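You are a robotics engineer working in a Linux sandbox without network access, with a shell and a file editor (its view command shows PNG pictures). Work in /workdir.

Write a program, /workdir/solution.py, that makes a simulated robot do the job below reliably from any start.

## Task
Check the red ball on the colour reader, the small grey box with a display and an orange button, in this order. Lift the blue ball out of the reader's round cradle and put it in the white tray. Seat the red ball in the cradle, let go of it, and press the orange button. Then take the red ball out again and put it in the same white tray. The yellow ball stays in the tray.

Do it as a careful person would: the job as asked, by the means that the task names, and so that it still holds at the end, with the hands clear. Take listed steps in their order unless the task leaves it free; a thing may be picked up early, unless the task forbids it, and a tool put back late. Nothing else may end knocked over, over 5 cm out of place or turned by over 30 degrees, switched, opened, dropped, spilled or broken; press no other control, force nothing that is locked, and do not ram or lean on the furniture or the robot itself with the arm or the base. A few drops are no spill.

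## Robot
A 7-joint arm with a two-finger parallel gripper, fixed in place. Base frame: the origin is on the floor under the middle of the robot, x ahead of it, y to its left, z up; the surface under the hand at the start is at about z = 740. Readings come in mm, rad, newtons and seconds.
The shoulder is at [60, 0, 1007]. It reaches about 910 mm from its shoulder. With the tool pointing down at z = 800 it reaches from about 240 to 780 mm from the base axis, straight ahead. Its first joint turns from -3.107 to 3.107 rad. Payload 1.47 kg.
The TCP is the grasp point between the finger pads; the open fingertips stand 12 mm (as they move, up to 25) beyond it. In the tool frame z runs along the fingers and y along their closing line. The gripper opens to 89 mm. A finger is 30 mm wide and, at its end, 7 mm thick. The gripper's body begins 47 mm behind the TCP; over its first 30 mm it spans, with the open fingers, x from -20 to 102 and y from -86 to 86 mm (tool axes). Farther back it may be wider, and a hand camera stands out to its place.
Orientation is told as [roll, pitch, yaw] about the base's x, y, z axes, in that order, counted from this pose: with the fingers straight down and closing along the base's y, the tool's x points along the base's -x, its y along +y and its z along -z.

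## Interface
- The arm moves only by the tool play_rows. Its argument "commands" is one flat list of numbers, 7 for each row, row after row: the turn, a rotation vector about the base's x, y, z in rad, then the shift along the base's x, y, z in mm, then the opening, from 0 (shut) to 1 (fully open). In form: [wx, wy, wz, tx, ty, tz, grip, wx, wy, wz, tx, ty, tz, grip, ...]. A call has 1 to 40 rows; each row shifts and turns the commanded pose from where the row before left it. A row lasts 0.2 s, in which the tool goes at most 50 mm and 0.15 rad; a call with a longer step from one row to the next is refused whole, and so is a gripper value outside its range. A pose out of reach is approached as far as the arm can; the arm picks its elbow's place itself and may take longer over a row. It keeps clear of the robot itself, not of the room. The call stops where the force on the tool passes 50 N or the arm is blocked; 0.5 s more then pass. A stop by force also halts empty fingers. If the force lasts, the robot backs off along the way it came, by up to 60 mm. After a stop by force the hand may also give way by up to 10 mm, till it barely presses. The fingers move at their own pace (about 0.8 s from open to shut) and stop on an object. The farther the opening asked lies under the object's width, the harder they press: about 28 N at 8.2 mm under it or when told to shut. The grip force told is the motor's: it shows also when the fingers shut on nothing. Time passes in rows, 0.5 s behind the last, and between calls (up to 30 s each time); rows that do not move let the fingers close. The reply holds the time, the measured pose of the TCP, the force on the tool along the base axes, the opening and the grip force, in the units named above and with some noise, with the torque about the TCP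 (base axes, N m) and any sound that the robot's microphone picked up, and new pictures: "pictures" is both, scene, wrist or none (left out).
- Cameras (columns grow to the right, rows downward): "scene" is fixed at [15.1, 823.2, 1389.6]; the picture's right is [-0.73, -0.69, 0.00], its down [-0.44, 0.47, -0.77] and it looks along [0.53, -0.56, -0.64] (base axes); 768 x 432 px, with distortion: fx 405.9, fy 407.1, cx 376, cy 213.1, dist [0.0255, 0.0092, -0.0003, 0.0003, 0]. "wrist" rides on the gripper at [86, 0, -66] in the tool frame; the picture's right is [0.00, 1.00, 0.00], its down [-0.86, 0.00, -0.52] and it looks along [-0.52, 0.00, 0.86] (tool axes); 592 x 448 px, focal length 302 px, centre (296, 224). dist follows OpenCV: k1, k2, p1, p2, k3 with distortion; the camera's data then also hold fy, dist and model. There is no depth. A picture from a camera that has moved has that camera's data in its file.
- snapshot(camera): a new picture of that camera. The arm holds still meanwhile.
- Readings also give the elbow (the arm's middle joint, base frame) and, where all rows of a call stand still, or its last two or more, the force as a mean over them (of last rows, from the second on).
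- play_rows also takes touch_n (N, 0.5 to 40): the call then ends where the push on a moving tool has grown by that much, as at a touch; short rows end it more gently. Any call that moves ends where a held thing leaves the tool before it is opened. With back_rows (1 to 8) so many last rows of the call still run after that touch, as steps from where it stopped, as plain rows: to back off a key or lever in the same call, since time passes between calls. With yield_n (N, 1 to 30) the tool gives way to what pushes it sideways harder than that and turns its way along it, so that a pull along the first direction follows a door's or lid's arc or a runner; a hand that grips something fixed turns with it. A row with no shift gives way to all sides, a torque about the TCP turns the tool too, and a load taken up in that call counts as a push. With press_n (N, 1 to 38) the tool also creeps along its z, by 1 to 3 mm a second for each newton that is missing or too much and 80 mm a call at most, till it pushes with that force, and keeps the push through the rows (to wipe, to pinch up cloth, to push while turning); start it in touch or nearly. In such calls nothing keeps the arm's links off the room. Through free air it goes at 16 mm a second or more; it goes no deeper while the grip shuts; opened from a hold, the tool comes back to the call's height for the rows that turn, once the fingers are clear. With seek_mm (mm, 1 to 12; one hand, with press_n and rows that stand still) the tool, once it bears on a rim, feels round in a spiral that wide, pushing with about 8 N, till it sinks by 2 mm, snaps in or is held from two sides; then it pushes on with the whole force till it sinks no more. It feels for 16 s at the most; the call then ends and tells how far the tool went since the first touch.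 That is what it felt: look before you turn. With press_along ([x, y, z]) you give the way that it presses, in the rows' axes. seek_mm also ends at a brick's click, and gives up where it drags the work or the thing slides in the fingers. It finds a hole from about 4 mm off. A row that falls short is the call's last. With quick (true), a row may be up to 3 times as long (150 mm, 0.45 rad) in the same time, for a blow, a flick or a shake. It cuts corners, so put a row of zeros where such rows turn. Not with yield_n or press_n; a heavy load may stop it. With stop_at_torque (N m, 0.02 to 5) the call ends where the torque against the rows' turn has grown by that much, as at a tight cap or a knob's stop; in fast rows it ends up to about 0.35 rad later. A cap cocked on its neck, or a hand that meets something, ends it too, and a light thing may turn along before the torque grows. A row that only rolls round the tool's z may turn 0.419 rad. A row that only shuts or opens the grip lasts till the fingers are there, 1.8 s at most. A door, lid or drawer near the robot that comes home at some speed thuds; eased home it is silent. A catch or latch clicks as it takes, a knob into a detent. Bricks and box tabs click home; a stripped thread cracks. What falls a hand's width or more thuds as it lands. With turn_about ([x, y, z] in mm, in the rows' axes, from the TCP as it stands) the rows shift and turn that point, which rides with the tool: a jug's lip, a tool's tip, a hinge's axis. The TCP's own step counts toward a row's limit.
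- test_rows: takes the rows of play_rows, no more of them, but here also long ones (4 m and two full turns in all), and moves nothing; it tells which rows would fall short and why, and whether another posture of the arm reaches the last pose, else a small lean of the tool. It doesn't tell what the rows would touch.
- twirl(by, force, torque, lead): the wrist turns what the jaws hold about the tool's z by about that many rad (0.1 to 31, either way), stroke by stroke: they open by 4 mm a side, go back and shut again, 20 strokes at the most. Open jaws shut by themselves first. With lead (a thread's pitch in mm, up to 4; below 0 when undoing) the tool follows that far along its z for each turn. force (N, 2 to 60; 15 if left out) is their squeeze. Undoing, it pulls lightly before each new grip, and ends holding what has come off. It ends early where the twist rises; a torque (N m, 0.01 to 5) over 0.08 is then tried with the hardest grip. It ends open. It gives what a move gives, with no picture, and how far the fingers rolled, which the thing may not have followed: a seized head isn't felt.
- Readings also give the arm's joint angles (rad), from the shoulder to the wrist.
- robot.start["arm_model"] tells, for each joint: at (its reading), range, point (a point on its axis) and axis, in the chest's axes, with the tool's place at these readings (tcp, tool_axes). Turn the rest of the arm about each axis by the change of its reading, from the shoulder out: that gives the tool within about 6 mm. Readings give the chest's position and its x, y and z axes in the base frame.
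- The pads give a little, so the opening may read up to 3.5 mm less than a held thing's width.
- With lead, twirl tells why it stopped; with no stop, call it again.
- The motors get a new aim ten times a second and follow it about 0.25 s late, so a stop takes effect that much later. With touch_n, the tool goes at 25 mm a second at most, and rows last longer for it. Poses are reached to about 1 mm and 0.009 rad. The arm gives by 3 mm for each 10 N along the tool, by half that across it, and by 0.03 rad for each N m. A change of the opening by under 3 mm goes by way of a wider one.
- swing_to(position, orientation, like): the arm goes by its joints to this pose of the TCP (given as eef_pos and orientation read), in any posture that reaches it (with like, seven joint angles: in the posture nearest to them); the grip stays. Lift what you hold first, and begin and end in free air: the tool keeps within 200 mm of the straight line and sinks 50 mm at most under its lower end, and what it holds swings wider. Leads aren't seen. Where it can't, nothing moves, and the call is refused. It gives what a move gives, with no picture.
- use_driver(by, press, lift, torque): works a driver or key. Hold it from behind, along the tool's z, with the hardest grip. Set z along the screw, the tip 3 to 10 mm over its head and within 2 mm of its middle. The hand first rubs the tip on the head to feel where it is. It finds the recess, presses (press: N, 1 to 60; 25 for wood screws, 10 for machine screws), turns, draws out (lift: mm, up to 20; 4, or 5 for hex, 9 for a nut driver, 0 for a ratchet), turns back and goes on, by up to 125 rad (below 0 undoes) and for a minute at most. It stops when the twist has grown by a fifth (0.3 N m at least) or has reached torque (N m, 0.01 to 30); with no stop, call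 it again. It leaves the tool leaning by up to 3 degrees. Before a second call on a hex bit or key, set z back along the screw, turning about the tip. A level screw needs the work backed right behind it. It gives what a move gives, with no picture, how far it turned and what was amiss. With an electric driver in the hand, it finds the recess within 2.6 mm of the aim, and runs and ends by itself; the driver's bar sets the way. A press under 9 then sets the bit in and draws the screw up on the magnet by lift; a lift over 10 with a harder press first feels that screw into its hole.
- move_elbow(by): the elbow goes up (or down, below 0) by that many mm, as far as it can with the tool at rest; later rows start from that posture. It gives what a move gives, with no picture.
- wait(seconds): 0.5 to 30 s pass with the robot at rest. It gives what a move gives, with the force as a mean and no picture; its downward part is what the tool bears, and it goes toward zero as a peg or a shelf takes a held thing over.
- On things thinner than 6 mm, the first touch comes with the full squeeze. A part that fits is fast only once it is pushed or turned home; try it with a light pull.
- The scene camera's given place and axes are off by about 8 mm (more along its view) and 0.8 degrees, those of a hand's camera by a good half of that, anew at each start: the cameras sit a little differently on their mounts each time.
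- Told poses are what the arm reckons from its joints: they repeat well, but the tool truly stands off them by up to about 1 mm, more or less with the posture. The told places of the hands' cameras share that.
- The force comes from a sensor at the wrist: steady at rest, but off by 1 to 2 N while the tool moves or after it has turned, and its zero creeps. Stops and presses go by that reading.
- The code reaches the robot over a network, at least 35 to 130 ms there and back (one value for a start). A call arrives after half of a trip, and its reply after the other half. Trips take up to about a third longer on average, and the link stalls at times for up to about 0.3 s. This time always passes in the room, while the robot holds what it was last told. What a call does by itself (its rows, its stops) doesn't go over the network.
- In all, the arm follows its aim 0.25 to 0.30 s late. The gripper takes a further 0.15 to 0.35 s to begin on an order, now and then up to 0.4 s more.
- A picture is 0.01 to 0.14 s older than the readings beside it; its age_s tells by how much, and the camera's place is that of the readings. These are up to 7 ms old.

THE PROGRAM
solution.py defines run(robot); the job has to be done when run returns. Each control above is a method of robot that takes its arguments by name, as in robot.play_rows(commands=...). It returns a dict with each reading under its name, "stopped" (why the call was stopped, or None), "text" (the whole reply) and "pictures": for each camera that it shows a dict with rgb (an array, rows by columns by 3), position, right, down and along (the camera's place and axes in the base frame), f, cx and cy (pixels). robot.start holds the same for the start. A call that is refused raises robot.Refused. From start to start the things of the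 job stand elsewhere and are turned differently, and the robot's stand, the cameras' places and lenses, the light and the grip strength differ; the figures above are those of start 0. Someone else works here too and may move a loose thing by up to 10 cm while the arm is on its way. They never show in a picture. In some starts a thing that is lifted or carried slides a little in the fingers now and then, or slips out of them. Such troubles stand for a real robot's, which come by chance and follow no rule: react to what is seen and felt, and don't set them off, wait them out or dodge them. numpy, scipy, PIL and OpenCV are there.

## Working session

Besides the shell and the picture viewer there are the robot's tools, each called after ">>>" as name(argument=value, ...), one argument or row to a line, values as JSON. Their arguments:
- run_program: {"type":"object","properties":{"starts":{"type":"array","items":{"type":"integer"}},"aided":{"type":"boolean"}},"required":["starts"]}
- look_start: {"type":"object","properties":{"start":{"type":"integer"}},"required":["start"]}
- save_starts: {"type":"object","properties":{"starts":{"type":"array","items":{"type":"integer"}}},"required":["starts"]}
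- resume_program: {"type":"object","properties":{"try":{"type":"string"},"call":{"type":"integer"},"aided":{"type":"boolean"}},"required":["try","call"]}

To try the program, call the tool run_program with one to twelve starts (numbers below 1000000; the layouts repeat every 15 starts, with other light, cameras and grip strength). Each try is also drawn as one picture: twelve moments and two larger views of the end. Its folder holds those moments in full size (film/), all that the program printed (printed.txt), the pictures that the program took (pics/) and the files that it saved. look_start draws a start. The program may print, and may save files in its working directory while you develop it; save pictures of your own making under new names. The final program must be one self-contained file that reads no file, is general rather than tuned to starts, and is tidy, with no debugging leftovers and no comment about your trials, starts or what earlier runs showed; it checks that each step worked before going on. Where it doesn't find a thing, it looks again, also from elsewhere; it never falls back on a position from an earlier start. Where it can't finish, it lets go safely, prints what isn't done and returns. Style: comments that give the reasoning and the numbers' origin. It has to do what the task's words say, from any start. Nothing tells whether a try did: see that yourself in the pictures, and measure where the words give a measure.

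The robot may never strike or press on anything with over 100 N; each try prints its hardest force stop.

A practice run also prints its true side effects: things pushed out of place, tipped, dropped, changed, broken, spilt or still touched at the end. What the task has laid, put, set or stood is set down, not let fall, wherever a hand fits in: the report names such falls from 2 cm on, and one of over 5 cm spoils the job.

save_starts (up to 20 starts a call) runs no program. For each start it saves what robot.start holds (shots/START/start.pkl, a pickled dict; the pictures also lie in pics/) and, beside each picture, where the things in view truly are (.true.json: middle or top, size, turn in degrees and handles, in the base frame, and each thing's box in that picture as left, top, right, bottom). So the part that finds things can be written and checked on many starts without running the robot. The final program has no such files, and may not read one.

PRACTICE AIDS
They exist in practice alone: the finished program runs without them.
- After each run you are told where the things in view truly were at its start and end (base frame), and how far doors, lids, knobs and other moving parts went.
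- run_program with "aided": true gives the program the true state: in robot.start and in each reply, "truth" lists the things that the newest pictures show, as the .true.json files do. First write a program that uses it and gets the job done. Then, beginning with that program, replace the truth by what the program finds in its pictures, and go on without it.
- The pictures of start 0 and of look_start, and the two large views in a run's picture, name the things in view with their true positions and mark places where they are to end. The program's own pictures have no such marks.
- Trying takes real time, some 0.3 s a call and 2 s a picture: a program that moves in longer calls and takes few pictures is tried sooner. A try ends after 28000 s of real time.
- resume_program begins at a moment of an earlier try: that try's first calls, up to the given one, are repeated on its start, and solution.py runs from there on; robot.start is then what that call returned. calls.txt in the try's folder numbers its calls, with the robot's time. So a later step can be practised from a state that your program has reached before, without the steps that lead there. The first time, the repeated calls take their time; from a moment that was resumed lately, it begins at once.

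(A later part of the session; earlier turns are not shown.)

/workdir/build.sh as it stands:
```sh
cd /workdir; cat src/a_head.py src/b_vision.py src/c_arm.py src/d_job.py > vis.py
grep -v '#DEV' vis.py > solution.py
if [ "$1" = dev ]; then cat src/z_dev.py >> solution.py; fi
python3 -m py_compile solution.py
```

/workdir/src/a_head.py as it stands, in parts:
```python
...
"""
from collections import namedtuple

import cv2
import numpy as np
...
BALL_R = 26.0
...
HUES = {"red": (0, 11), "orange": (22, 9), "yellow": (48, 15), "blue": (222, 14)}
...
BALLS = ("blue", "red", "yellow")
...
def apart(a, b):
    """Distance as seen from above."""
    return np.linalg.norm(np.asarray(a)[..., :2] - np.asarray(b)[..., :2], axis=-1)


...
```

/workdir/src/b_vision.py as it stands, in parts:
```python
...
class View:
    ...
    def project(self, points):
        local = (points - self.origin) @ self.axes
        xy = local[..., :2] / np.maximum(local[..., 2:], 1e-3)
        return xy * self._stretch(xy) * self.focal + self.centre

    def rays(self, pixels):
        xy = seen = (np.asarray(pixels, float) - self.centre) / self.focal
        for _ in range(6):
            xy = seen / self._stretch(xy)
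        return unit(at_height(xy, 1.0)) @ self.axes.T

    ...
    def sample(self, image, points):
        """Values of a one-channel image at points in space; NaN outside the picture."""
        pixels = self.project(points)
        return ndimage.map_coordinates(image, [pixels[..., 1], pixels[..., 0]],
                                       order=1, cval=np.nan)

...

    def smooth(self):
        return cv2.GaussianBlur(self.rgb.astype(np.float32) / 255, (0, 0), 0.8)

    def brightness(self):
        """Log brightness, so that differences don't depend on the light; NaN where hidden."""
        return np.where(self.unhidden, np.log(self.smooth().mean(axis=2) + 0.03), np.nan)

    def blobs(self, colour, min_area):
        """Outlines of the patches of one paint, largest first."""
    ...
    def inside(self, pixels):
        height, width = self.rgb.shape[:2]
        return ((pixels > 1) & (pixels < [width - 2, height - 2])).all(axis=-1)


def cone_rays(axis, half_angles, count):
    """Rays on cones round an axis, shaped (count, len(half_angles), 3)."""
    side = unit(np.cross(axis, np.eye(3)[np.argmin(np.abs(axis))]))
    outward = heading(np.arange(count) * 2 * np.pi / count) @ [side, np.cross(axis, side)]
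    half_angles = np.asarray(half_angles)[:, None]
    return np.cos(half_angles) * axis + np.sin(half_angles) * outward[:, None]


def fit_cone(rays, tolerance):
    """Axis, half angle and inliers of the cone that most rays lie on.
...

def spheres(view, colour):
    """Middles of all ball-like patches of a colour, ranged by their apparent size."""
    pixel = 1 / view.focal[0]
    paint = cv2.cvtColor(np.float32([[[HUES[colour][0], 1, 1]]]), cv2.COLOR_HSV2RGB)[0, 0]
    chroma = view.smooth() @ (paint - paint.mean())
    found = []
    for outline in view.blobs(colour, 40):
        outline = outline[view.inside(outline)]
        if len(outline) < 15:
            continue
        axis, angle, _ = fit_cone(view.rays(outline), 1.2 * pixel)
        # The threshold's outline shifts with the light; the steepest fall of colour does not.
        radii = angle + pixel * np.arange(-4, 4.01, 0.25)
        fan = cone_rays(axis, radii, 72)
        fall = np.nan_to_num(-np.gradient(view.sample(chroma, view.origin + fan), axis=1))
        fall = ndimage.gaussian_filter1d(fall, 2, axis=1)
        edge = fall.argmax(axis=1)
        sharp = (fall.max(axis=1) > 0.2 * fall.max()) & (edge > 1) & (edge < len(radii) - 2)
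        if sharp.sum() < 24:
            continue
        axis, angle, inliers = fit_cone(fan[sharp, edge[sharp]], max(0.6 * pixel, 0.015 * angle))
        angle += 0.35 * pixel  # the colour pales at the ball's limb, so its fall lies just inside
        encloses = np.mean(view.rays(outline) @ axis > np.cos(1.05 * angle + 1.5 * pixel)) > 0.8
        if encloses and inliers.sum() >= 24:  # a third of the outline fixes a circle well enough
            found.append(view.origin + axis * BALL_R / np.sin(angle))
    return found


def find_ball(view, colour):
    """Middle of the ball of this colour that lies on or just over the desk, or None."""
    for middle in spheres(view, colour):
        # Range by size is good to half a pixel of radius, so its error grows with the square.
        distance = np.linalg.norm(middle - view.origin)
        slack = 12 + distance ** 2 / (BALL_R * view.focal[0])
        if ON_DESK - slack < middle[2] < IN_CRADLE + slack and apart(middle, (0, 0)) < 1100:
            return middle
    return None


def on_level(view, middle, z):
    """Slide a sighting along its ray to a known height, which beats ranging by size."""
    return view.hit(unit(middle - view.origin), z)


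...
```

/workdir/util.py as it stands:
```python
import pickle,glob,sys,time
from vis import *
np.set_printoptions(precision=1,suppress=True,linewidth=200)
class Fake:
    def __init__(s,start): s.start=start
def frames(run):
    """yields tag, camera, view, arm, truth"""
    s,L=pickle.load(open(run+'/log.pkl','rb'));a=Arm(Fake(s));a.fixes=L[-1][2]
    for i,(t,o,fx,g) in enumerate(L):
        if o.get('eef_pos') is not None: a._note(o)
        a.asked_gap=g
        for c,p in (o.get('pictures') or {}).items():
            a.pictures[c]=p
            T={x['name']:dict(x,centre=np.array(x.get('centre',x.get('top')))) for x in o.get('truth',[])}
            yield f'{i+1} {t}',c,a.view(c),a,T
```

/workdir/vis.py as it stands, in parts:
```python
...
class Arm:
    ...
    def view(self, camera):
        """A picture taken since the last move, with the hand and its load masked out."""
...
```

View /workdir/pics/z.png

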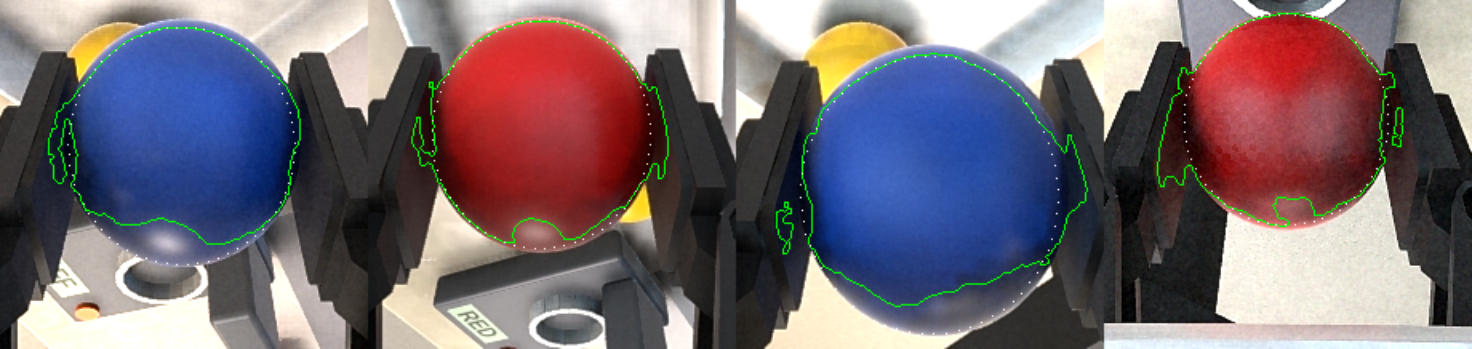

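```bash
cd /workdir; python3 - <<'E'
s=open('src/b_vision.py').read()
a=s.index("def spheres(view, colour):");b=s.index("def find_ball(")
s=s[:a]+'''def spheres(view, colour):
    """Middles of all ball-like patches of a colour, ranged by their apparent size."""
    pixel = 1 / view.focal[0]
    paint = cv2.cvtColor(np.float32([[[HUES[colour][0], 1, 1]]]), cv2.COLOR_HSV2RGB)[0, 0]
    chroma, grey = view.smooth @ (paint - paint.mean()), view.smooth.mean(axis=2)
    found = []
    for outline in view.blobs(colour, 40):
        if view.inside(outline).sum() < 15:
            continue
        size = np.sqrt(cv2.contourArea(outline) / np.pi) * pixel
        axis, angle, _ = fit_cone(view.rays(outline[view.inside(outline)]), max(1.2 * pixel, 0.04 * size))

        # The patch's outline shifts with the light and the sheen.  The true edge is where,
        # going outward, the colour falls most steeply and the brightness jumps.
        fan = cone_rays(axis, angle + (2.5 * pixel + 0.12 * angle) * np.linspace(-1, 1, 61), 72)
        d_chroma, d_grey = (np.gradient(view.sample(image, view.origin + fan), axis=1) for image in (chroma, grey))
        jump = ndimage.gaussian_filter1d(np.nan_to_num(GW * np.abs(d_grey) - d_chroma), 2, axis=1)
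        edge = jump.argmax(axis=1)
        sharp = (jump.max(axis=1) > 0.1 * jump.max()) & (edge > 1) & (edge < 59)
        if sharp.sum() < 24:
            continue
        axis, angle, inliers = fit_cone(fan[sharp, edge[sharp]], max(0.6 * pixel, 0.015 * angle))

        # A third of the outline fixes a circle well enough, if the patch lies within it.
        patch = np.argwhere(cv2.fillPoly(np.zeros_like(view.unhidden), [outline], 1))[:, ::-1]
        if inliers.sum() >= 24 and np.mean(view.rays(patch) @ axis > np.cos(angle + 1.5 * pixel)) > 0.85:
            found.append(view.origin + axis * BALL_R / np.sin(angle + BIAS * pixel))
    return found


'''+s[b:]
s=s.replace('''    def smooth(self):
        return cv2.GaussianBlur(self.rgb.astype(np.float32) / 255, (0, 0), 0.8)
''','''    @cached_property
    def smooth(self):
        """The picture without its grain, from 0 to 1."""
        return cv2.GaussianBlur(self.rgb.astype(np.float32) / 255, (0, 0), 0.8)
''').replace('.smooth()','.smooth')
open('src/b_vision.py','w').write(s)
s=open('src/d_job.py').read().replace('.smooth()','.smooth');open('src/d_job.py','w').write(s)
s=open('src/a_head.py').read().replace('import namedtuple\n','import namedtuple\nfrom functools import cached_property\n');open('src/a_head.py','w').write(s)
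E
sh build.sh dev; cat > t4.py <<'E'
from util import *
import vis,copy
F=[]
for run in sorted(glob.glob('runs/007*')):
    for k,(t,c,v,a,T) in enumerate(frames(run)):
        if k<22:F.append((run,t,c,v,a.holding,a.place.copy(),T))
for gw,bias in((0,0),(.3,0),(.6,0)):
    vis.GW=gw;vis.BIAS=bias;E={}
    for run,t,c,v,h,pl,T in F:
        for n in BALLS:
            if n+' ball' not in T: continue
            tr=T[n+' ball']['centre'];d=np.linalg.norm(tr-v.origin);px=v.project(tr)
            k='held' if np.linalg.norm(tr-pl)<25 and c=='wrist' else 'scene' if c=='scene' else 'near' if d<300 else 'far'
            ms=spheres(v,n);e=E.setdefault(k,[[],0])
            if ms: e[0].append((np.linalg.norm(ms[0]-v.origin)-d,(26/np.linalg.norm(ms[0]-v.origin)-26/d)*v.focal[0],apart(on_level(v,ms[0],tr[2]),tr)))
            elif k=='held' or (v.inside(px) and v.unhidden[int(px[1]),int(px[0])]): e[1]+=1
    np.set_printoptions(precision=2)
    for k,(e,m) in E.items(): print(gw,k,len(e),'missed',m,*np.percentile(e,[0,10,50,90,100],axis=0).T)
E
python3 t4.py
```

```text
0 near 141 missed 3 [-4.24  1.07  2.89  5.62 11.32] [-1.12 -0.74 -0.5  -0.24  0.5 ] [0.12 0.31 0.72 1.84 3.33]
0 far 34 missed 1 [ 1.1   3.2   8.19 14.97 24.68] [-1.08 -0.68 -0.44 -0.2  -0.09] [0.6  0.71 1.49 3.5  4.35]
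0 held 18 missed 2 [0.14 0.47 1.03 1.48 1.68] [-1.23 -0.9  -0.6  -0.27 -0.1 ] [0.07 0.32 0.56 1.07 1.46]
0 scene 21 missed 0 [ 40.78  41.11  54.04 140.4  148.94] [-1.57 -1.36 -0.6  -0.47 -0.46] [0.97 0.99 1.8  3.87 4.16]
0.3 near 144 missed 0 [-5.4   0.38  2.11  5.03  9.3 ] [-1.55 -0.82 -0.38 -0.06  0.67] [0.02 0.29 0.8  1.96 3.12]
0.3 far 35 missed 0 [-5.05  3.89  6.11 10.93 13.7 ] [-0.94 -0.57 -0.38 -0.21  0.28] [0.32 0.74 1.66 3.05 3.99]
0.3 held 18 missed 2 [-0.07  0.37  1.03  1.43  1.61] [-1.03 -0.88 -0.62 -0.26  0.05] [0.16 0.38 0.6  1.03 1.5 ]
0.3 scene 21 missed 0 [33.94 34.13 43.05 63.31 74.51] [-0.84 -0.72 -0.41 -0.36 -0.34] [1.06 1.11 1.78 2.06 2.35]
0.6 near 145 missed 0 [ -5.53  -0.38   1.89   5.55 424.17] [-18.19  -0.82  -0.35   0.04   0.65] [ 0.08  0.26  0.83  2.07 29.  ]
0.6 far 35 missed 0 [-15.77  -4.72   5.16  12.35  14.46] [-0.95 -0.63 -0.37  0.18  1.39] [0.26 0.55 1.73 2.94 3.67]
0.6 held 18 missed 2 [-0.14  0.36  1.15  1.57  1.59] [-1.15 -0.87 -0.69 -0.26  0.1 ] [0.17 0.35 0.61 1.05 1.52]
0.6 scene 21 missed 0 [-20.75 -16.56  37.94  64.11 192.22] [-1.96 -0.73 -0.42  0.17  0.22] [0.8  1.06 1.55 2.01 4.93]
```

```bash
cd /workdir && ls && cat build.sh && cat src/a_head.py && cat src/b_vision.py
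```

```text
__pycache__
aided_v1.py
build.sh
col.py
lg.sh
pics
runs
shots
solution.py
src
start0
summ.py
summ2.py
t1.py
t2.py
t3.py
t4.py
util.py
vis.py
z.py
cd /workdir; cat src/a_head.py src/b_vision.py src/c_arm.py src/d_job.py > vis.py
grep -v '#DEV' vis.py > solution.py
if [ "$1" = dev ]; then cat src/z_dev.py >> solution.py; fi
python3 -m py_compile solution.py
"""Check the red ball on the colour reader.

Order of work: blue ball from the cradle to the tray, red ball into the cradle,
press the button, red ball from the cradle to the tray.

The scene camera gives the first rough places.  The wrist camera is calibrated
on the balls and then measures each thing again just before the hand acts on it,
since loose things may be moved meanwhile.  Every step is checked by sight or
touch and is repeated from a fresh look if it did not work.

Units are mm, rad and newtons, in the base frame unless a comment says otherwise.
"""
from collections import namedtuple
from functools import cached_property

import cv2
import numpy as np
from scipy import ndimage, optimize
from scipy.spatial.transform import Rotation

# The things.  The desk's height is given with the task; the sizes are those of
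# the parts, and the heights count from the desk.
DESK = 740.0
BALL_R = 26.0
TRAY_INNER = np.array([99.0, 59.0])    # half sizes of the floor
TRAY_RIM = np.array([103.0, 63.0])     # half sizes of the rim's middle line
TRAY_OUTER = np.array([105.0, 65.0])
RIM_Z = DESK + 35
RING_R, RING_Z = 25.5, DESK + 32       # middle line of the cradle ring's top
PANEL_Z = DESK + 22                    # top face of the reader
BUTTON_R, BUTTON_Z = 8.5, DESK + 26
# Height of a ball's middle in each place where it can rest; the tray's floor is 4 thick.
ON_DESK, IN_TRAY, IN_CRADLE = DESK + BALL_R, DESK + 4 + BALL_R, PANEL_Z + BALL_R
# The reader's own frame: origin in the cradle, y from the display towards the
# sensor tower.  Boxes are (middle, half sizes).
BUTTON_AT = np.array([32.0, -66.0])
DISPLAY = (np.array([-14.0, -66.0]), np.array([27.5, 10.0]))
READER_BODY = (np.array([0.0, -12.5]), np.array([50.0, 72.5]))
READER_TOWER = (np.array([0.0, 48.5]), np.array([29.0, 11.5]))

# Hue and its tolerance in degrees.  The paints are over 0.55 saturated in any
# light and the desk under 0.35, so the threshold lies between.
HUES = {"red": (0, 11), "orange": (22, 9), "yellow": (48, 15), "blue": (222, 14)}
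MIN_SATURATION = 0.47
BALLS = ("blue", "red", "yellow")


class Trouble(Exception):
    """A step did not work; the message says what was seen or felt."""


class Missing(Exception):
    """A thing was not found from any viewpoint, so that trying again is no use."""


def wrap(angle):
    return (angle + np.pi) % (2 * np.pi) - np.pi


def unit(v):
    return v / np.linalg.norm(v, axis=-1, keepdims=True)


def heading(angle):
    return np.stack([np.cos(angle), np.sin(angle)], axis=-1)


def at_height(xy, z):
    xy = np.asarray(xy, float)[..., :2]
    return np.concatenate([xy, np.full(xy.shape[:-1] + (1,), z)], axis=-1)


def apart(a, b):
    """Distance as seen from above."""
    return np.linalg.norm(np.asarray(a)[..., :2] - np.asarray(b)[..., :2], axis=-1)


def grid(xs, ys):
    return np.stack(np.meshgrid(xs, ys), axis=-1)


def box_distance(points, middle, half):
    """Signed distance from a rectangle, below zero inside it."""
    over = np.abs(points - middle) - half
    return np.linalg.norm(np.maximum(over, 0), axis=-1) + np.minimum(over.max(axis=-1), 0)


class Frame(namedtuple("Frame", "xy yaw")):
    """Place and turn of a thing that stands on the desk."""

    def axes(self):
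        return heading(np.array([self.yaw, self.yaw + np.pi / 2]))

    def to_base(self, local):
        return self.xy + np.asarray(local) @ self.axes()

    def to_local(self, points):
        return (np.asarray(points)[..., :2] - self.xy) @ self.axes().T


def tip_length(gap):
    """How far the fingertips stand beyond the TCP: 25 shut, 23 on a ball, 12 open."""
    return np.interp(gap, [0, 44, 52, 70, 89], [25, 24, 23, 19, 12])


# ---------------------------------------------------------------- seeing

class View:
    """A picture and its camera.  `fix` is the mount's error: a turn and a shift in camera axes."""

    def __init__(self, picture, fix):
        self.picture = picture
        self.rgb = picture["rgb"]
        told = np.array([picture["right"], picture["down"], picture["along"]], float).T
        self.axes = told @ Rotation.from_rotvec(fix[:3]).as_matrix()
        self.origin = np.asarray(picture["position"], float) + told @ fix[3:]
        self.focal = np.array([picture["f"], picture.get("fy", picture["f"])], float)
        self.centre = np.array([picture["cx"], picture["cy"]], float)
        # The tangential terms move a pixel by under 0.3, so only k1, k2 and k3 count.
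        self.radial = np.asarray(picture.get("dist", np.zeros(5)), float)[[0, 1, 4]]
        self.unhidden = np.ones(self.rgb.shape[:2], np.uint8)

    def _stretch(self, xy):
        r2 = np.minimum((xy ** 2).sum(axis=-1, keepdims=True), 2.0)
        return 1 + r2 * (self.radial[0] + r2 * (self.radial[1] + r2 * self.radial[2]))

    def project(self, points):
        local = (points - self.origin) @ self.axes
        xy = local[..., :2] / np.maximum(local[..., 2:], 1e-3)
        return xy * self._stretch(xy) * self.focal + self.centre

    def rays(self, pixels):
        xy = seen = (np.asarray(pixels, float) - self.centre) / self.focal
        for _ in range(6):
            xy = seen / self._stretch(xy)
        return unit(at_height(xy, 1.0)) @ self.axes.T

    def hit(self, rays, z):
        """Where rays meet the level plane at height z."""
        return self.origin + rays * (z - self.origin[2]) / np.minimum(rays[..., 2:], -1e-3)

    def sample(self, image, points):
        """Values of a one-channel image at points in space; NaN outside the picture."""
        pixels = self.project(points)
        return ndimage.map_coordinates(image, [pixels[..., 1], pixels[..., 0]],
                                       order=1, cval=np.nan)

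    def hide(self, points):
        """Mark the convex hull of these points as covered by the hand."""
        pixels = np.clip(self.project(points), -5000, 5000).astype(np.int32)
        cv2.fillConvexPoly(self.unhidden, cv2.convexHull(pixels), 0)

    @cached_property
    def smooth(self):
        """The picture without its grain, from 0 to 1."""
        return cv2.GaussianBlur(self.rgb.astype(np.float32) / 255, (0, 0), 0.8)

    def brightness(self):
        """Log brightness, so that differences don't depend on the light; NaN where hidden."""
        return np.where(self.unhidden, np.log(self.smooth.mean(axis=2) + 0.03), np.nan)

    def blobs(self, colour, min_area):
        """Outlines of the patches of one paint, largest first."""
        hue, saturation, value = cv2.split(cv2.cvtColor(self.smooth, cv2.COLOR_RGB2HSV))
        middle, tolerance = HUES[colour]
        mask = ((np.abs((hue - middle + 180) % 360 - 180) < tolerance)
                & (saturation > MIN_SATURATION) & (value > 0.08)).astype(np.uint8)
        mask = cv2.morphologyEx(mask, cv2.MORPH_OPEN, np.ones((3, 3), np.uint8))
        outlines, _ = cv2.findContours(mask, cv2.RETR_EXTERNAL, cv2.CHAIN_APPROX_NONE)
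        outlines = [o[:, 0] for o in outlines if cv2.contourArea(o) >= min_area]
        return sorted(outlines, key=cv2.contourArea, reverse=True)[:8]

    def inside(self, pixels):
        height, width = self.rgb.shape[:2]
        return ((pixels > 1) & (pixels < [width - 2, height - 2])).all(axis=-1)


def cone_rays(axis, half_angles, count):
    """Rays on cones round an axis, shaped (count, len(half_angles), 3)."""
    side = unit(np.cross(axis, np.eye(3)[np.argmin(np.abs(axis))]))
    outward = heading(np.arange(count) * 2 * np.pi / count) @ [side, np.cross(axis, side)]
    half_angles = np.asarray(half_angles)[:, None]
    return np.cos(half_angles) * axis + np.sin(half_angles) * outward[:, None]


def fit_cone(rays, tolerance):
    """Axis, half angle and inliers of the cone that most rays lie on.

    A ball's outline is an exact cone of rays wherever it is in the picture.  Random
    triples vote, so that the edges of whatever hides part of it are left out.
    """
    a, b, c = rays[np.random.default_rng(0).integers(len(rays), size=(3, 200))]
    axes = unit(np.cross(b - a, c - a) + 1e-12 * a)
    axes *= np.sign((axes * a).sum(axis=1, keepdims=True))
    angles = np.arccos(np.clip((axes * a).sum(axis=1), -1, 1))
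    votes = np.abs(np.arccos(np.clip(rays @ axes.T, -1, 1)) - angles) < tolerance
    inliers = votes[:, votes.sum(axis=0).argmax()]
    normal = np.linalg.lstsq(rays[inliers], np.ones(inliers.sum()), rcond=None)[0]
    return unit(normal), np.arccos(min(1 / np.linalg.norm(normal), 1 - 1e-9)), inliers


def spheres(view, colour):
    """Middles of all ball-like patches of a colour, ranged by their apparent size."""
    pixel = 1 / view.focal[0]
    paint = cv2.cvtColor(np.float32([[[HUES[colour][0], 1, 1]]]), cv2.COLOR_HSV2RGB)[0, 0]
    chroma, grey = view.smooth @ (paint - paint.mean()), view.smooth.mean(axis=2)
    found = []
    for outline in view.blobs(colour, 40):
        if view.inside(outline).sum() < 15:
            continue
        size = np.sqrt(cv2.contourArea(outline) / np.pi) * pixel
        axis, angle, _ = fit_cone(view.rays(outline[view.inside(outline)]), max(1.2 * pixel, 0.04 * size))

        # The patch's outline shifts with the light and the sheen.  The true edge is where,
        # going outward, the colour falls most steeply and the brightness jumps.
        fan = cone_rays(axis, angle + (2.5 * pixel + 0.12 * angle) * np.linspace(-1, 1, 61), 72)
        d_chroma, d_grey = (np.gradient(view.sample(image, view.origin + fan), axis=1) for image in (chroma, grey))
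        jump = ndimage.gaussian_filter1d(np.nan_to_num(GW * np.abs(d_grey) - d_chroma), 2, axis=1)
        edge = jump.argmax(axis=1)
        sharp = (jump.max(axis=1) > 0.1 * jump.max()) & (edge > 1) & (edge < 59)
        if sharp.sum() < 24:
            continue
        axis, angle, inliers = fit_cone(fan[sharp, edge[sharp]], max(0.6 * pixel, 0.015 * angle))

        # A third of the outline fixes a circle well enough, if the patch lies within it.
        patch = np.argwhere(cv2.fillPoly(np.zeros_like(view.unhidden), [outline], 1))[:, ::-1]
        if inliers.sum() >= 24 and np.mean(view.rays(patch) @ axis > np.cos(angle + 1.5 * pixel)) > 0.85:
            found.append(view.origin + axis * BALL_R / np.sin(angle + BIAS * pixel))
    return found


def find_ball(view, colour):
    """Middle of the ball of this colour that lies on or just over the desk, or None."""
    for middle in spheres(view, colour):
        # Range by size is good to half a pixel of radius, so its error grows with the square.
        distance = np.linalg.norm(middle - view.origin)
        slack = 12 + distance ** 2 / (BALL_R * view.focal[0])
        if ON_DESK - slack < middle[2] < IN_CRADLE + slack and apart(middle, (0, 0)) < 1100:
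            return middle
    return None


def on_level(view, middle, z):
    """Slide a sighting along its ray to a known height, which beats ranging by size."""
    return view.hit(unit(middle - view.origin), z)


def find_button(view):
    """Middle of the orange disc of the button's size on a dark panel, or None."""
    value = view.smooth.max(axis=2)
    for outline in view.blobs("orange", 6):
        # Half a pixel is added all round, as the outline runs through its pixels' middles.
        widened = outline + 0.5 * unit(outline - outline.mean(axis=0) + 1e-6)
        edge = view.hit(view.rays(widened), BUTTON_Z - 1)[:, :2].astype(np.float32)
        sides = cv2.minAreaRect(edge)[1]
        if not view.inside(outline).all() or min(sides) < 1.4 * BUTTON_R or max(sides) > 3 * BUTTON_R:
            continue
        moments = cv2.moments(edge)
        middle = at_height(np.array([moments["m10"], moments["m01"]]) / moments["m00"], BUTTON_Z - 1)
        around = middle + at_height(1.7 * BUTTON_R * heading(np.arange(0, 6.2, 0.4)), 0)
        if np.mean(view.sample(value, around) < 0.7 * view.sample(value, middle[None])) > 0.6:
            return middle
    return None


def find_ring(view, candidates):
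    """The candidate place at which the empty cradle shows as a light ring on dark, or None."""
    brightness = view.brightness()
    spokes = heading(np.arange(48) * 2 * np.pi / 48)
    inner, top, outer = (view.sample(brightness, at_height(candidates[:, None] + r * spokes, RING_Z))
                         for r in (RING_R - 4, RING_R, RING_R + 4))
    score = np.nan_to_num(np.tanh(np.minimum(top - inner, top - outer) / 0.5)).mean(axis=1)
    # A ring half hidden by the tower scores about 0.4, anything else under 0.1.
    return candidates[score.argmax()] if score.max() > 0.2 else None


def reader_frame(cradle, button):
    """The reader's pose, anchored on the button since a ball has 3 mm of play in the cradle."""
    to_button = button[:2] - cradle[:2]
    yaw = np.arctan2(to_button[1], to_button[0]) - np.arctan2(BUTTON_AT[1], BUTTON_AT[0])
    return Frame(Frame(button[:2], yaw).to_base(-BUTTON_AT), wrap(yaw))


def lettering(word):
    """Dark-on-light pattern of what the display can show, at 2 pixels to the mm."""
    if word == "busy":  # three squares of 8 mm
        ink = np.pad(np.tile(np.repeat([1, 0, 1, 0, 1], 16), (16, 1)), ((5, 6), (0, 0)))
    else:               # letters 13.5 mm high and 2 mm apart
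        letters = []
        for letter in word:
            canvas = cv2.putText(np.zeros((120, 120), np.uint8), letter, (15, 100),
                                 cv2.FONT_HERSHEY_SIMPLEX, 3, 1, 14)
            x, y, w, h = cv2.boundingRect(canvas)
            width = {"O": 26, "F": 19}.get(letter, 23)
            letters += [cv2.resize(canvas[y:y + h, x:x + w], (width, 27)), np.zeros((27, 4))]
        ink = np.hstack(letters[:-1])
    return cv2.GaussianBlur(-np.pad(ink, 3).astype(np.float32), (0, 0), 1.2)


def read_display(view, reader):
    """What the display shows: "OFF", "busy", "RED", or None if it can't be read."""
    middle, (x, y) = DISPLAY[0], DISPLAY[1] + 4
    points = reader.to_base(middle + grid(np.arange(-x, x, 0.5), np.arange(y, -y, -0.5)))
    patch = np.nan_to_num(view.sample(view.brightness(), at_height(points, PANEL_Z))).astype(np.float32)
    patch = -cv2.morphologyEx(patch, cv2.MORPH_BLACKHAT, np.ones((1, 25), np.uint8))  # evens out glare
    scores = {word: cv2.matchTemplate(patch, lettering(word), cv2.TM_CCOEFF_NORMED).max()
              for word in ("OFF", "busy", "RED")}
    word = max(scores, key=scores.get)
    read_display.scores = scores  #DEV
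    return word if scores[word] > 0.65 else None


def rim_samples(spacing):
    """Points on the rim's four straight sides and their outward normals, in the tray's frame."""
    points, normals = [], []
    for normal in np.array([[1, 0], [-1, 0], [0, 1], [0, -1]]):
        along = np.abs(normal[::-1])
        half = TRAY_RIM @ along - 12  # the corners are rounded
        for s in np.linspace(-half, half, int(2 * half / spacing) + 1):
            points.append(normal * TRAY_RIM + s * along)
            normals.append(normal)
    return np.array(points), np.array(normals)


def rim_evidence(view, brightness, places, yaw, spacing):
    """For trays at these places, how rim-like each rim sample looks, from -1 to 1; NaN if unseen.

    The rim is a light line with the shaded wall on one side and the desk on the other.
    The lesser step counts most; the greater one still tells where glare whitens the desk.
    """
    points, normals = rim_samples(spacing)
    turned = Frame(np.zeros(2), yaw).to_base
    inner, top, outer = (view.sample(brightness, at_height(places[:, None] + turned(points + d * normals), RIM_Z))
                         for d in (-4, 0, 4))
    lesser, greater = top - np.maximum(inner, outer), top - np.minimum(inner, outer)
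    return 0.6 * np.tanh(np.maximum(lesser, -0.03) / 0.08) + 0.4 * np.tanh(np.maximum(greater, 0) / 0.2)


def best_rim(view, brightness, candidates, spacing):
    """The most rim-like of some (places, yaw) candidates; unseen parts count as nearly nothing."""
    scored = []
    for places, yaw in candidates:
        evidence = rim_evidence(view, brightness, places, yaw, spacing)
        score = np.nan_to_num(evidence, nan=0.1).mean(axis=1)
        scored.append((score.max(), Frame(places[score.argmax()], yaw)))
    return max(scored, key=lambda entry: entry[0])[1]


def confirm_tray(view, tray, sides_needed):
    """The tray's exact pose if it stands within 5 mm of the given one, else None."""
    brightness = view.brightness()
    places = tray.xy + grid(np.arange(-5, 5.1), np.arange(-5, 5.1)).reshape(-1, 2)
    turns = np.arange(-0.05, 0.051, 0.01)
    tray = best_rim(view, brightness, [(places, tray.yaw + turn) for turn in turns], 5)

    # A side shows if 25 mm of it are in view.  Real sides score 0.4 to 1, bare desk under 0.2.
    evidence = rim_evidence(view, brightness, tray.xy[None], tray.yaw, 5)[0]
    normals, seen = rim_samples(5)[1], ~np.isnan(evidence)
    sides = []
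    for normal in np.unique(normals, axis=0):
        part = evidence[seen & (normals == normal).all(axis=1)]
        if len(part) >= 5 and part.mean() > 0.3:
            sides.append(normal)
    cornered = len(sides) >= sides_needed and np.abs(sides).any(axis=0).all()
    return tray if cornered and evidence[seen].mean() > 0.45 else None


def find_tray(view, ball):
    """Pose of the tray round a ball that lies in it, or None."""
    x, y = TRAY_INNER - BALL_R + 6  # every pose that keeps the ball within the walls
    offsets = grid(np.arange(-x, x + 1, 3), np.arange(-y, y + 1, 3)).reshape(-1, 2)
    candidates = [(Frame(ball[:2], yaw).to_base(offsets), yaw) for yaw in np.arange(0, np.pi, 0.04)]
    # Two sides would not tell the tray's length from its width.
    return confirm_tray(view, best_rim(view, view.brightness(), candidates, 14), sides_needed=3)


Sighting = namedtuple("Sighting", "camera picture thing height local")


def calibrate(sightings):
    """Mount errors of both cameras from sightings of things of known height.

    A mount's error turns with the wrist while the things stay put, so pictures from
    several wrist angles tell them apart.  The loss is robust: a thing that was moved
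    between two pictures hardly counts.
    """
    cameras, things = ("wrist", "scene"), sorted({s.thing for s in sightings})
    # The stated errors: 0.8 degrees and 8 mm for the scene camera, a good half for the wrist's.
    spread = np.repeat([0.009, 5.0, 0.014, 8.0], 3)
    first = {}
    for s in sightings:
        view = View(s.picture, np.zeros(6))
        first[s.thing] = view.hit(unit(view.axes @ s.local), s.height)[:2]

    def residuals(x):
        fixes = dict(zip(cameras, (x[:12] * spread).reshape(2, 6)))
        places = dict(zip(things, x[12:].reshape(-1, 2)))
        out = [x[:12]]
        for s in sightings:
            view = View(s.picture, fixes[s.camera])
            local = (at_height(places[s.thing], s.height) - view.origin) @ view.axes
            out.append((unit(local) - unit(s.local)) * view.focal[0] / 0.7)  # good to 0.7 pixel
        return np.concatenate(out)

    x = np.concatenate([np.zeros(12)] + [first[thing] for thing in things])
    for scale in (6.0, 2.0):
        x = optimize.least_squares(residuals, x, loss="cauchy", f_scale=scale, max_nfev=15).x
    return dict(zip(cameras, (x[:12] * spread).reshape(2, 6)))
```

```bash
cd /workdir && cat src/c_arm.py && cat src/z_dev.py && cat util.py lg.sh
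```

```text
# ---------------------------------------------------------------- moving

SHOULDER = np.array([60.0, 0.0, 1007.0])
FINGERS_DOWN = np.diag([-1.0, 1.0, -1.0])  # the tool's axes at orientation zero
CAMERA_OUT = 102.0       # how far the hand's camera stands out sideways
MAX_ROLL = 2.6           # the last joint ends at 3.05; the rest allows for a swung elbow
FINGER_HALF = np.array([15.0, 6.0])  # half width, and half thickness just behind the tip

# The cradle's ring is as wide as a ball and ends 16 mm under its middle.  With the TCP
# 11 mm over that middle the tips stay 4 mm above the ring instead of clamping the reader.
GRIP_DEPTH = 11.0
OPEN_GAP = 72.0          # 10 mm of room on either side of a ball
RELEASE_GAP = 64.0       # narrower, for the tray's walls
GRIP_GAP = 42.0          # 10 mm under the ball's width gives the full squeeze
HELD_GAPS = (46.0, 53.3)  # a ball reads 51.6, or less near the tips; the ring reads 54.8

CARRY_Z = DESK + 125     # a held ball clears the 75 mm tower by 13
LOOK_Z = DESK + 150      # the hand's camera sees a ball with all that is near it
SURVEY_Z = DESK + 220    # it sees the whole tray


def bearing(place):
    return np.arctan2(place[1] - SHOULDER[1], place[0] - SHOULDER[0])


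def lean_at(place):
    """The least outward lean of the tool that brings a place within easy reach.

    By the arm model the wrist lies 247 behind the TCP and 76 towards the base, and
    gets 649 from the shoulder; 625 keeps the elbow a little bent.
    """
    leans = np.arange(0, 0.8, 0.004)
    out = apart(place, SHOULDER) - 247 * np.sin(leans) - 76 * np.cos(leans)
    up = place[2] - SHOULDER[2] + 247 * np.cos(leans) - 76 * np.sin(leans)
    return leans[np.argmin(np.maximum(np.hypot(out, up), 625))]


def tool_axes(place, facing):
    """The tool's axes at a place.  `facing` is the direction in which its camera stands out."""
    lean = Rotation.from_rotvec(lean_at(place) * at_height(heading(bearing(place) - np.pi / 2), 0))
    return (lean * Rotation.from_euler("z", facing + np.pi)).as_matrix() @ FINGERS_DOWN


def tcp_for(point, facing, offset):
    """The TCP's place that puts `offset` (tool axes) on a point.  The lean depends on the result."""
    place = point
    for _ in range(4):
        place = point - tool_axes(place, facing) @ offset
    return place


def facings_at(place):
    """All facings that the last joint allows; it is centred with the camera away from the base."""
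    return bearing(place) + np.linspace(-MAX_ROLL, MAX_ROLL, 105)


class Arm:
    """Straight moves in terms of place and facing, and pictures with corrected cameras."""

    def __init__(self, robot):
        self.robot = robot
        self.fixes = {"wrist": np.zeros(6), "scene": np.zeros(6)}
        self._note(robot.start)
        self.asked_gap = min(self.gap, 89.0)
        # The facing is kept unwrapped, so that no turn runs through the last joint's stop.
        rough = bearing(self.place) - robot.start["joint angles"][6]
        self.facing = rough + wrap(self._measured_facing() - rough)

    def _note(self, reply):
        self.reply = reply
        self.pictures = dict(reply.get("pictures") or {})
        self.place = np.array(reply["eef_pos"], float)
        self.axes = Rotation.from_euler("xyz", reply["orientation"]).as_matrix() @ FINGERS_DOWN
        self.gap = reply["finger_gap"]

    def _measured_facing(self):
        return np.arctan2(self.axes[1, 0], self.axes[0, 0])

    @property
    def holding(self):
        return self.asked_gap == GRIP_GAP and HELD_GAPS[0] < self.gap < HELD_GAPS[1]

    def view(self, camera):
        """A picture taken since the last move, with the hand and its load masked out."""
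        if camera not in self.pictures:
            self.pictures[camera] = self.robot.snapshot(camera=camera)["pictures"][camera]
        view = View(self.pictures[camera], self.fixes[camera])
        if camera == "wrist":
            inner, tip = self.gap / 2 - 3, tip_length(self.gap) + 3  # 3 mm of margin
            profile = ((inner, tip), (inner + 16, tip), (inner, -60), (inner + 53, -60))
            for side in (-1, 1):
                finger = np.array([(x, side * y, z) for x in (-19, 19) for y, z in profile])
                view.hide(self.place + finger @ self.axes.T)
            if self.holding:
                to_ball = self.place + GRIP_DEPTH * self.axes[:, 2] - view.origin
                angle = np.arcsin((BALL_R + 4) / np.linalg.norm(to_ball))
                view.hide(view.origin + cone_rays(unit(to_ball), [angle], 24)[:, 0])
        return view

    def _rows(self, target, facing, fractions):
        """Rows that pass through these fractions of the straight way to a pose."""
        rows, place, axes = [], self.place, self.axes
        for t in fractions:
            next_place = self.place + t * (target - self.place)
            next_axes = tool_axes(next_place, self.facing + t * (facing - self.facing))
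            turn = Rotation.from_matrix(next_axes @ axes.T).as_rotvec()
            pieces = int(np.linalg.norm(turn) / 0.149) + 1  # a row may turn 0.15 at most
            rows += [np.concatenate([turn, next_place - place]) / pieces] * pieces
            place, axes = next_place, next_axes
        return rows

    def _play(self, rows, **options):
        """Run rows, 40 to a call; tells why they were stopped, or None."""
        for first in range(0, len(rows), 40):
            commands = [float(x) for row in rows[first:first + 40] for x in (*row, self.asked_gap / 89)]
            try:
                self._note(self.robot.play_rows(commands=commands, **options))
            except self.robot.Refused as refusal:
                raise Trouble(f"a move was refused ({refusal})") from refusal
            if self.reply["stopped"]:
                break
        rough = bearing(self.place) - self.reply["joint angles"][6]
        self.facing = rough + wrap(self._measured_facing() - rough)
        return self.reply["stopped"]

    def move(self, target, facing=None):
        """Go straight through free air, easing in and out; more slowly with a ball."""
        facing = self.facing if facing is None else facing
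        loaded = self.holding
        step = 22 if loaded else 40
        count = int(1.3 * max(np.linalg.norm(target - self.place) / step, abs(facing - self.facing) / 0.13)) + 2
        speeds = np.minimum(np.minimum(np.arange(count) + 1, count - np.arange(count)), max(1, 0.22 * count))
        stopped = self._play(self._rows(target, facing, np.cumsum(speeds) / speeds.sum()))
        if loaded and not self.holding:
            raise Trouble("the ball slipped out of the fingers")
        if stopped or np.linalg.norm(target - self.place) > 8:
            raise Trouble(f"a move ended early ({stopped or 'out of reach'})")

    def rise(self, z):
        if self.place[2] < z - 5:
            self.move(at_height(self.place, z))

    def travel(self, target, facing=None):
        """Go somewhere above everything on the working part of the desk."""
        self.rise(CARRY_Z)
        self.move(target, facing)

    def feel(self, target, force, slow=0.0, back_off=0.0):
        """Go straight until a touch of that force; tells whether there was one.

        The last `slow` mm are run at 7 mm/s, so that the arm's lag of 0.3 s adds only 2 mm.
        After a touch the tool goes up by `back_off` in the same call.
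        """
        loaded = self.holding
        length = np.linalg.norm(target - self.place)
        fast = max(length - slow, 1.0)
        marks = np.concatenate([np.linspace(0, fast, int(fast / 20) + 2)[1:], np.arange(fast, length, 1.4)[1:]])
        rows, options = self._rows(target, self.facing, marks / length), {"touch_n": force}
        if back_off:
            rows.append([0, 0, 0, 0, 0, back_off])
            options["back_rows"] = 1
        stopped = self._play(rows, **options)
        if loaded and not self.holding:
            raise Trouble("the ball slipped out of the fingers")
        return bool(stopped)

    def fingers(self, gap):
        if gap != self.asked_gap:
            self.asked_gap = gap
            self._play([np.zeros(6)] * 2)

    def wait(self, seconds):
        self._note(self.robot.wait(seconds=seconds))




_run = run
def run(robot):
    import pickle, sys
    log = []
    class P:
        start = robot.start; Refused = robot.Refused
        def __getattr__(s, n):
            def f(**k):
                o = getattr(robot, n)(**k)
                fr = sys._getframe(1); st = []
                while fr and fr.f_code.co_name != 'attempt':
                    st.append(fr.f_code.co_name); fr = fr.f_back
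                arm = sys._getframe(1).f_locals['self']
                tag = '<'.join(x for x in st if x not in ('_play', '<lambda>'))[:70]
                T = {t['name'][:3] + t['name'][-1]: [int(x) for x in t.get('centre', t.get('top'))] for t in o.get('truth', []) if t['name'] in ('red ball', 'blue ball', 'balls tray', 'colour reader cradle', 'yellow ball')} if o.get('pictures') else ''
                print(len(log) + 1, tag, k.get('camera', ''), o.get('time'), o.get('eef_pos'), 'F', o.get('wrist_force'), 'gap', o.get('finger_gap'), o.get('grip_force'), (o.get('stopped') or '')[:90], o.get('heard', ''), T or '', file=open('log.txt', 'a'))
                log.append((tag, o, arm.fixes, arm.asked_gap))
                return o
            return f
    try:
        _run(P())
    finally:
        pickle.dump((robot.start, log), open('log.pkl', 'wb'))
import pickle,glob,sys,time
from vis import *
np.set_printoptions(precision=1,suppress=True,linewidth=200)
class Fake:
    def __init__(s,start): s.start=start
def frames(run):
    """yields tag, camera, view, arm, truth"""
    s,L=pickle.load(open(run+'/log.pkl','rb'));a=Arm(Fake(s));a.fixes=L[-1][2]
    for i,(t,o,fx,g) in enumerate(L):
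        if o.get('eef_pos') is not None: a._note(o)
        a.asked_gap=g
        for c,p in (o.get('pictures') or {}).items():
            a.pictures[c]=p
            T={x['name']:dict(x,centre=np.array(x.get('centre',x.get('top')))) for x in o.get('truth',[])}
            yield f'{i+1} {t}',c,a.view(c),a,T
# usage: lg.sh run from to
sed -n "$2,$3p" /workdir/runs/$1/log.txt | sed "s/stopped in row/SIR/;s/: the force on the tool changed by as much as was asked; the commanded [a-z]*//;s/, /,/g;s/'//g;s/<put_in_tray//;s/<survey//" | cut -c1-${4:-200}
```

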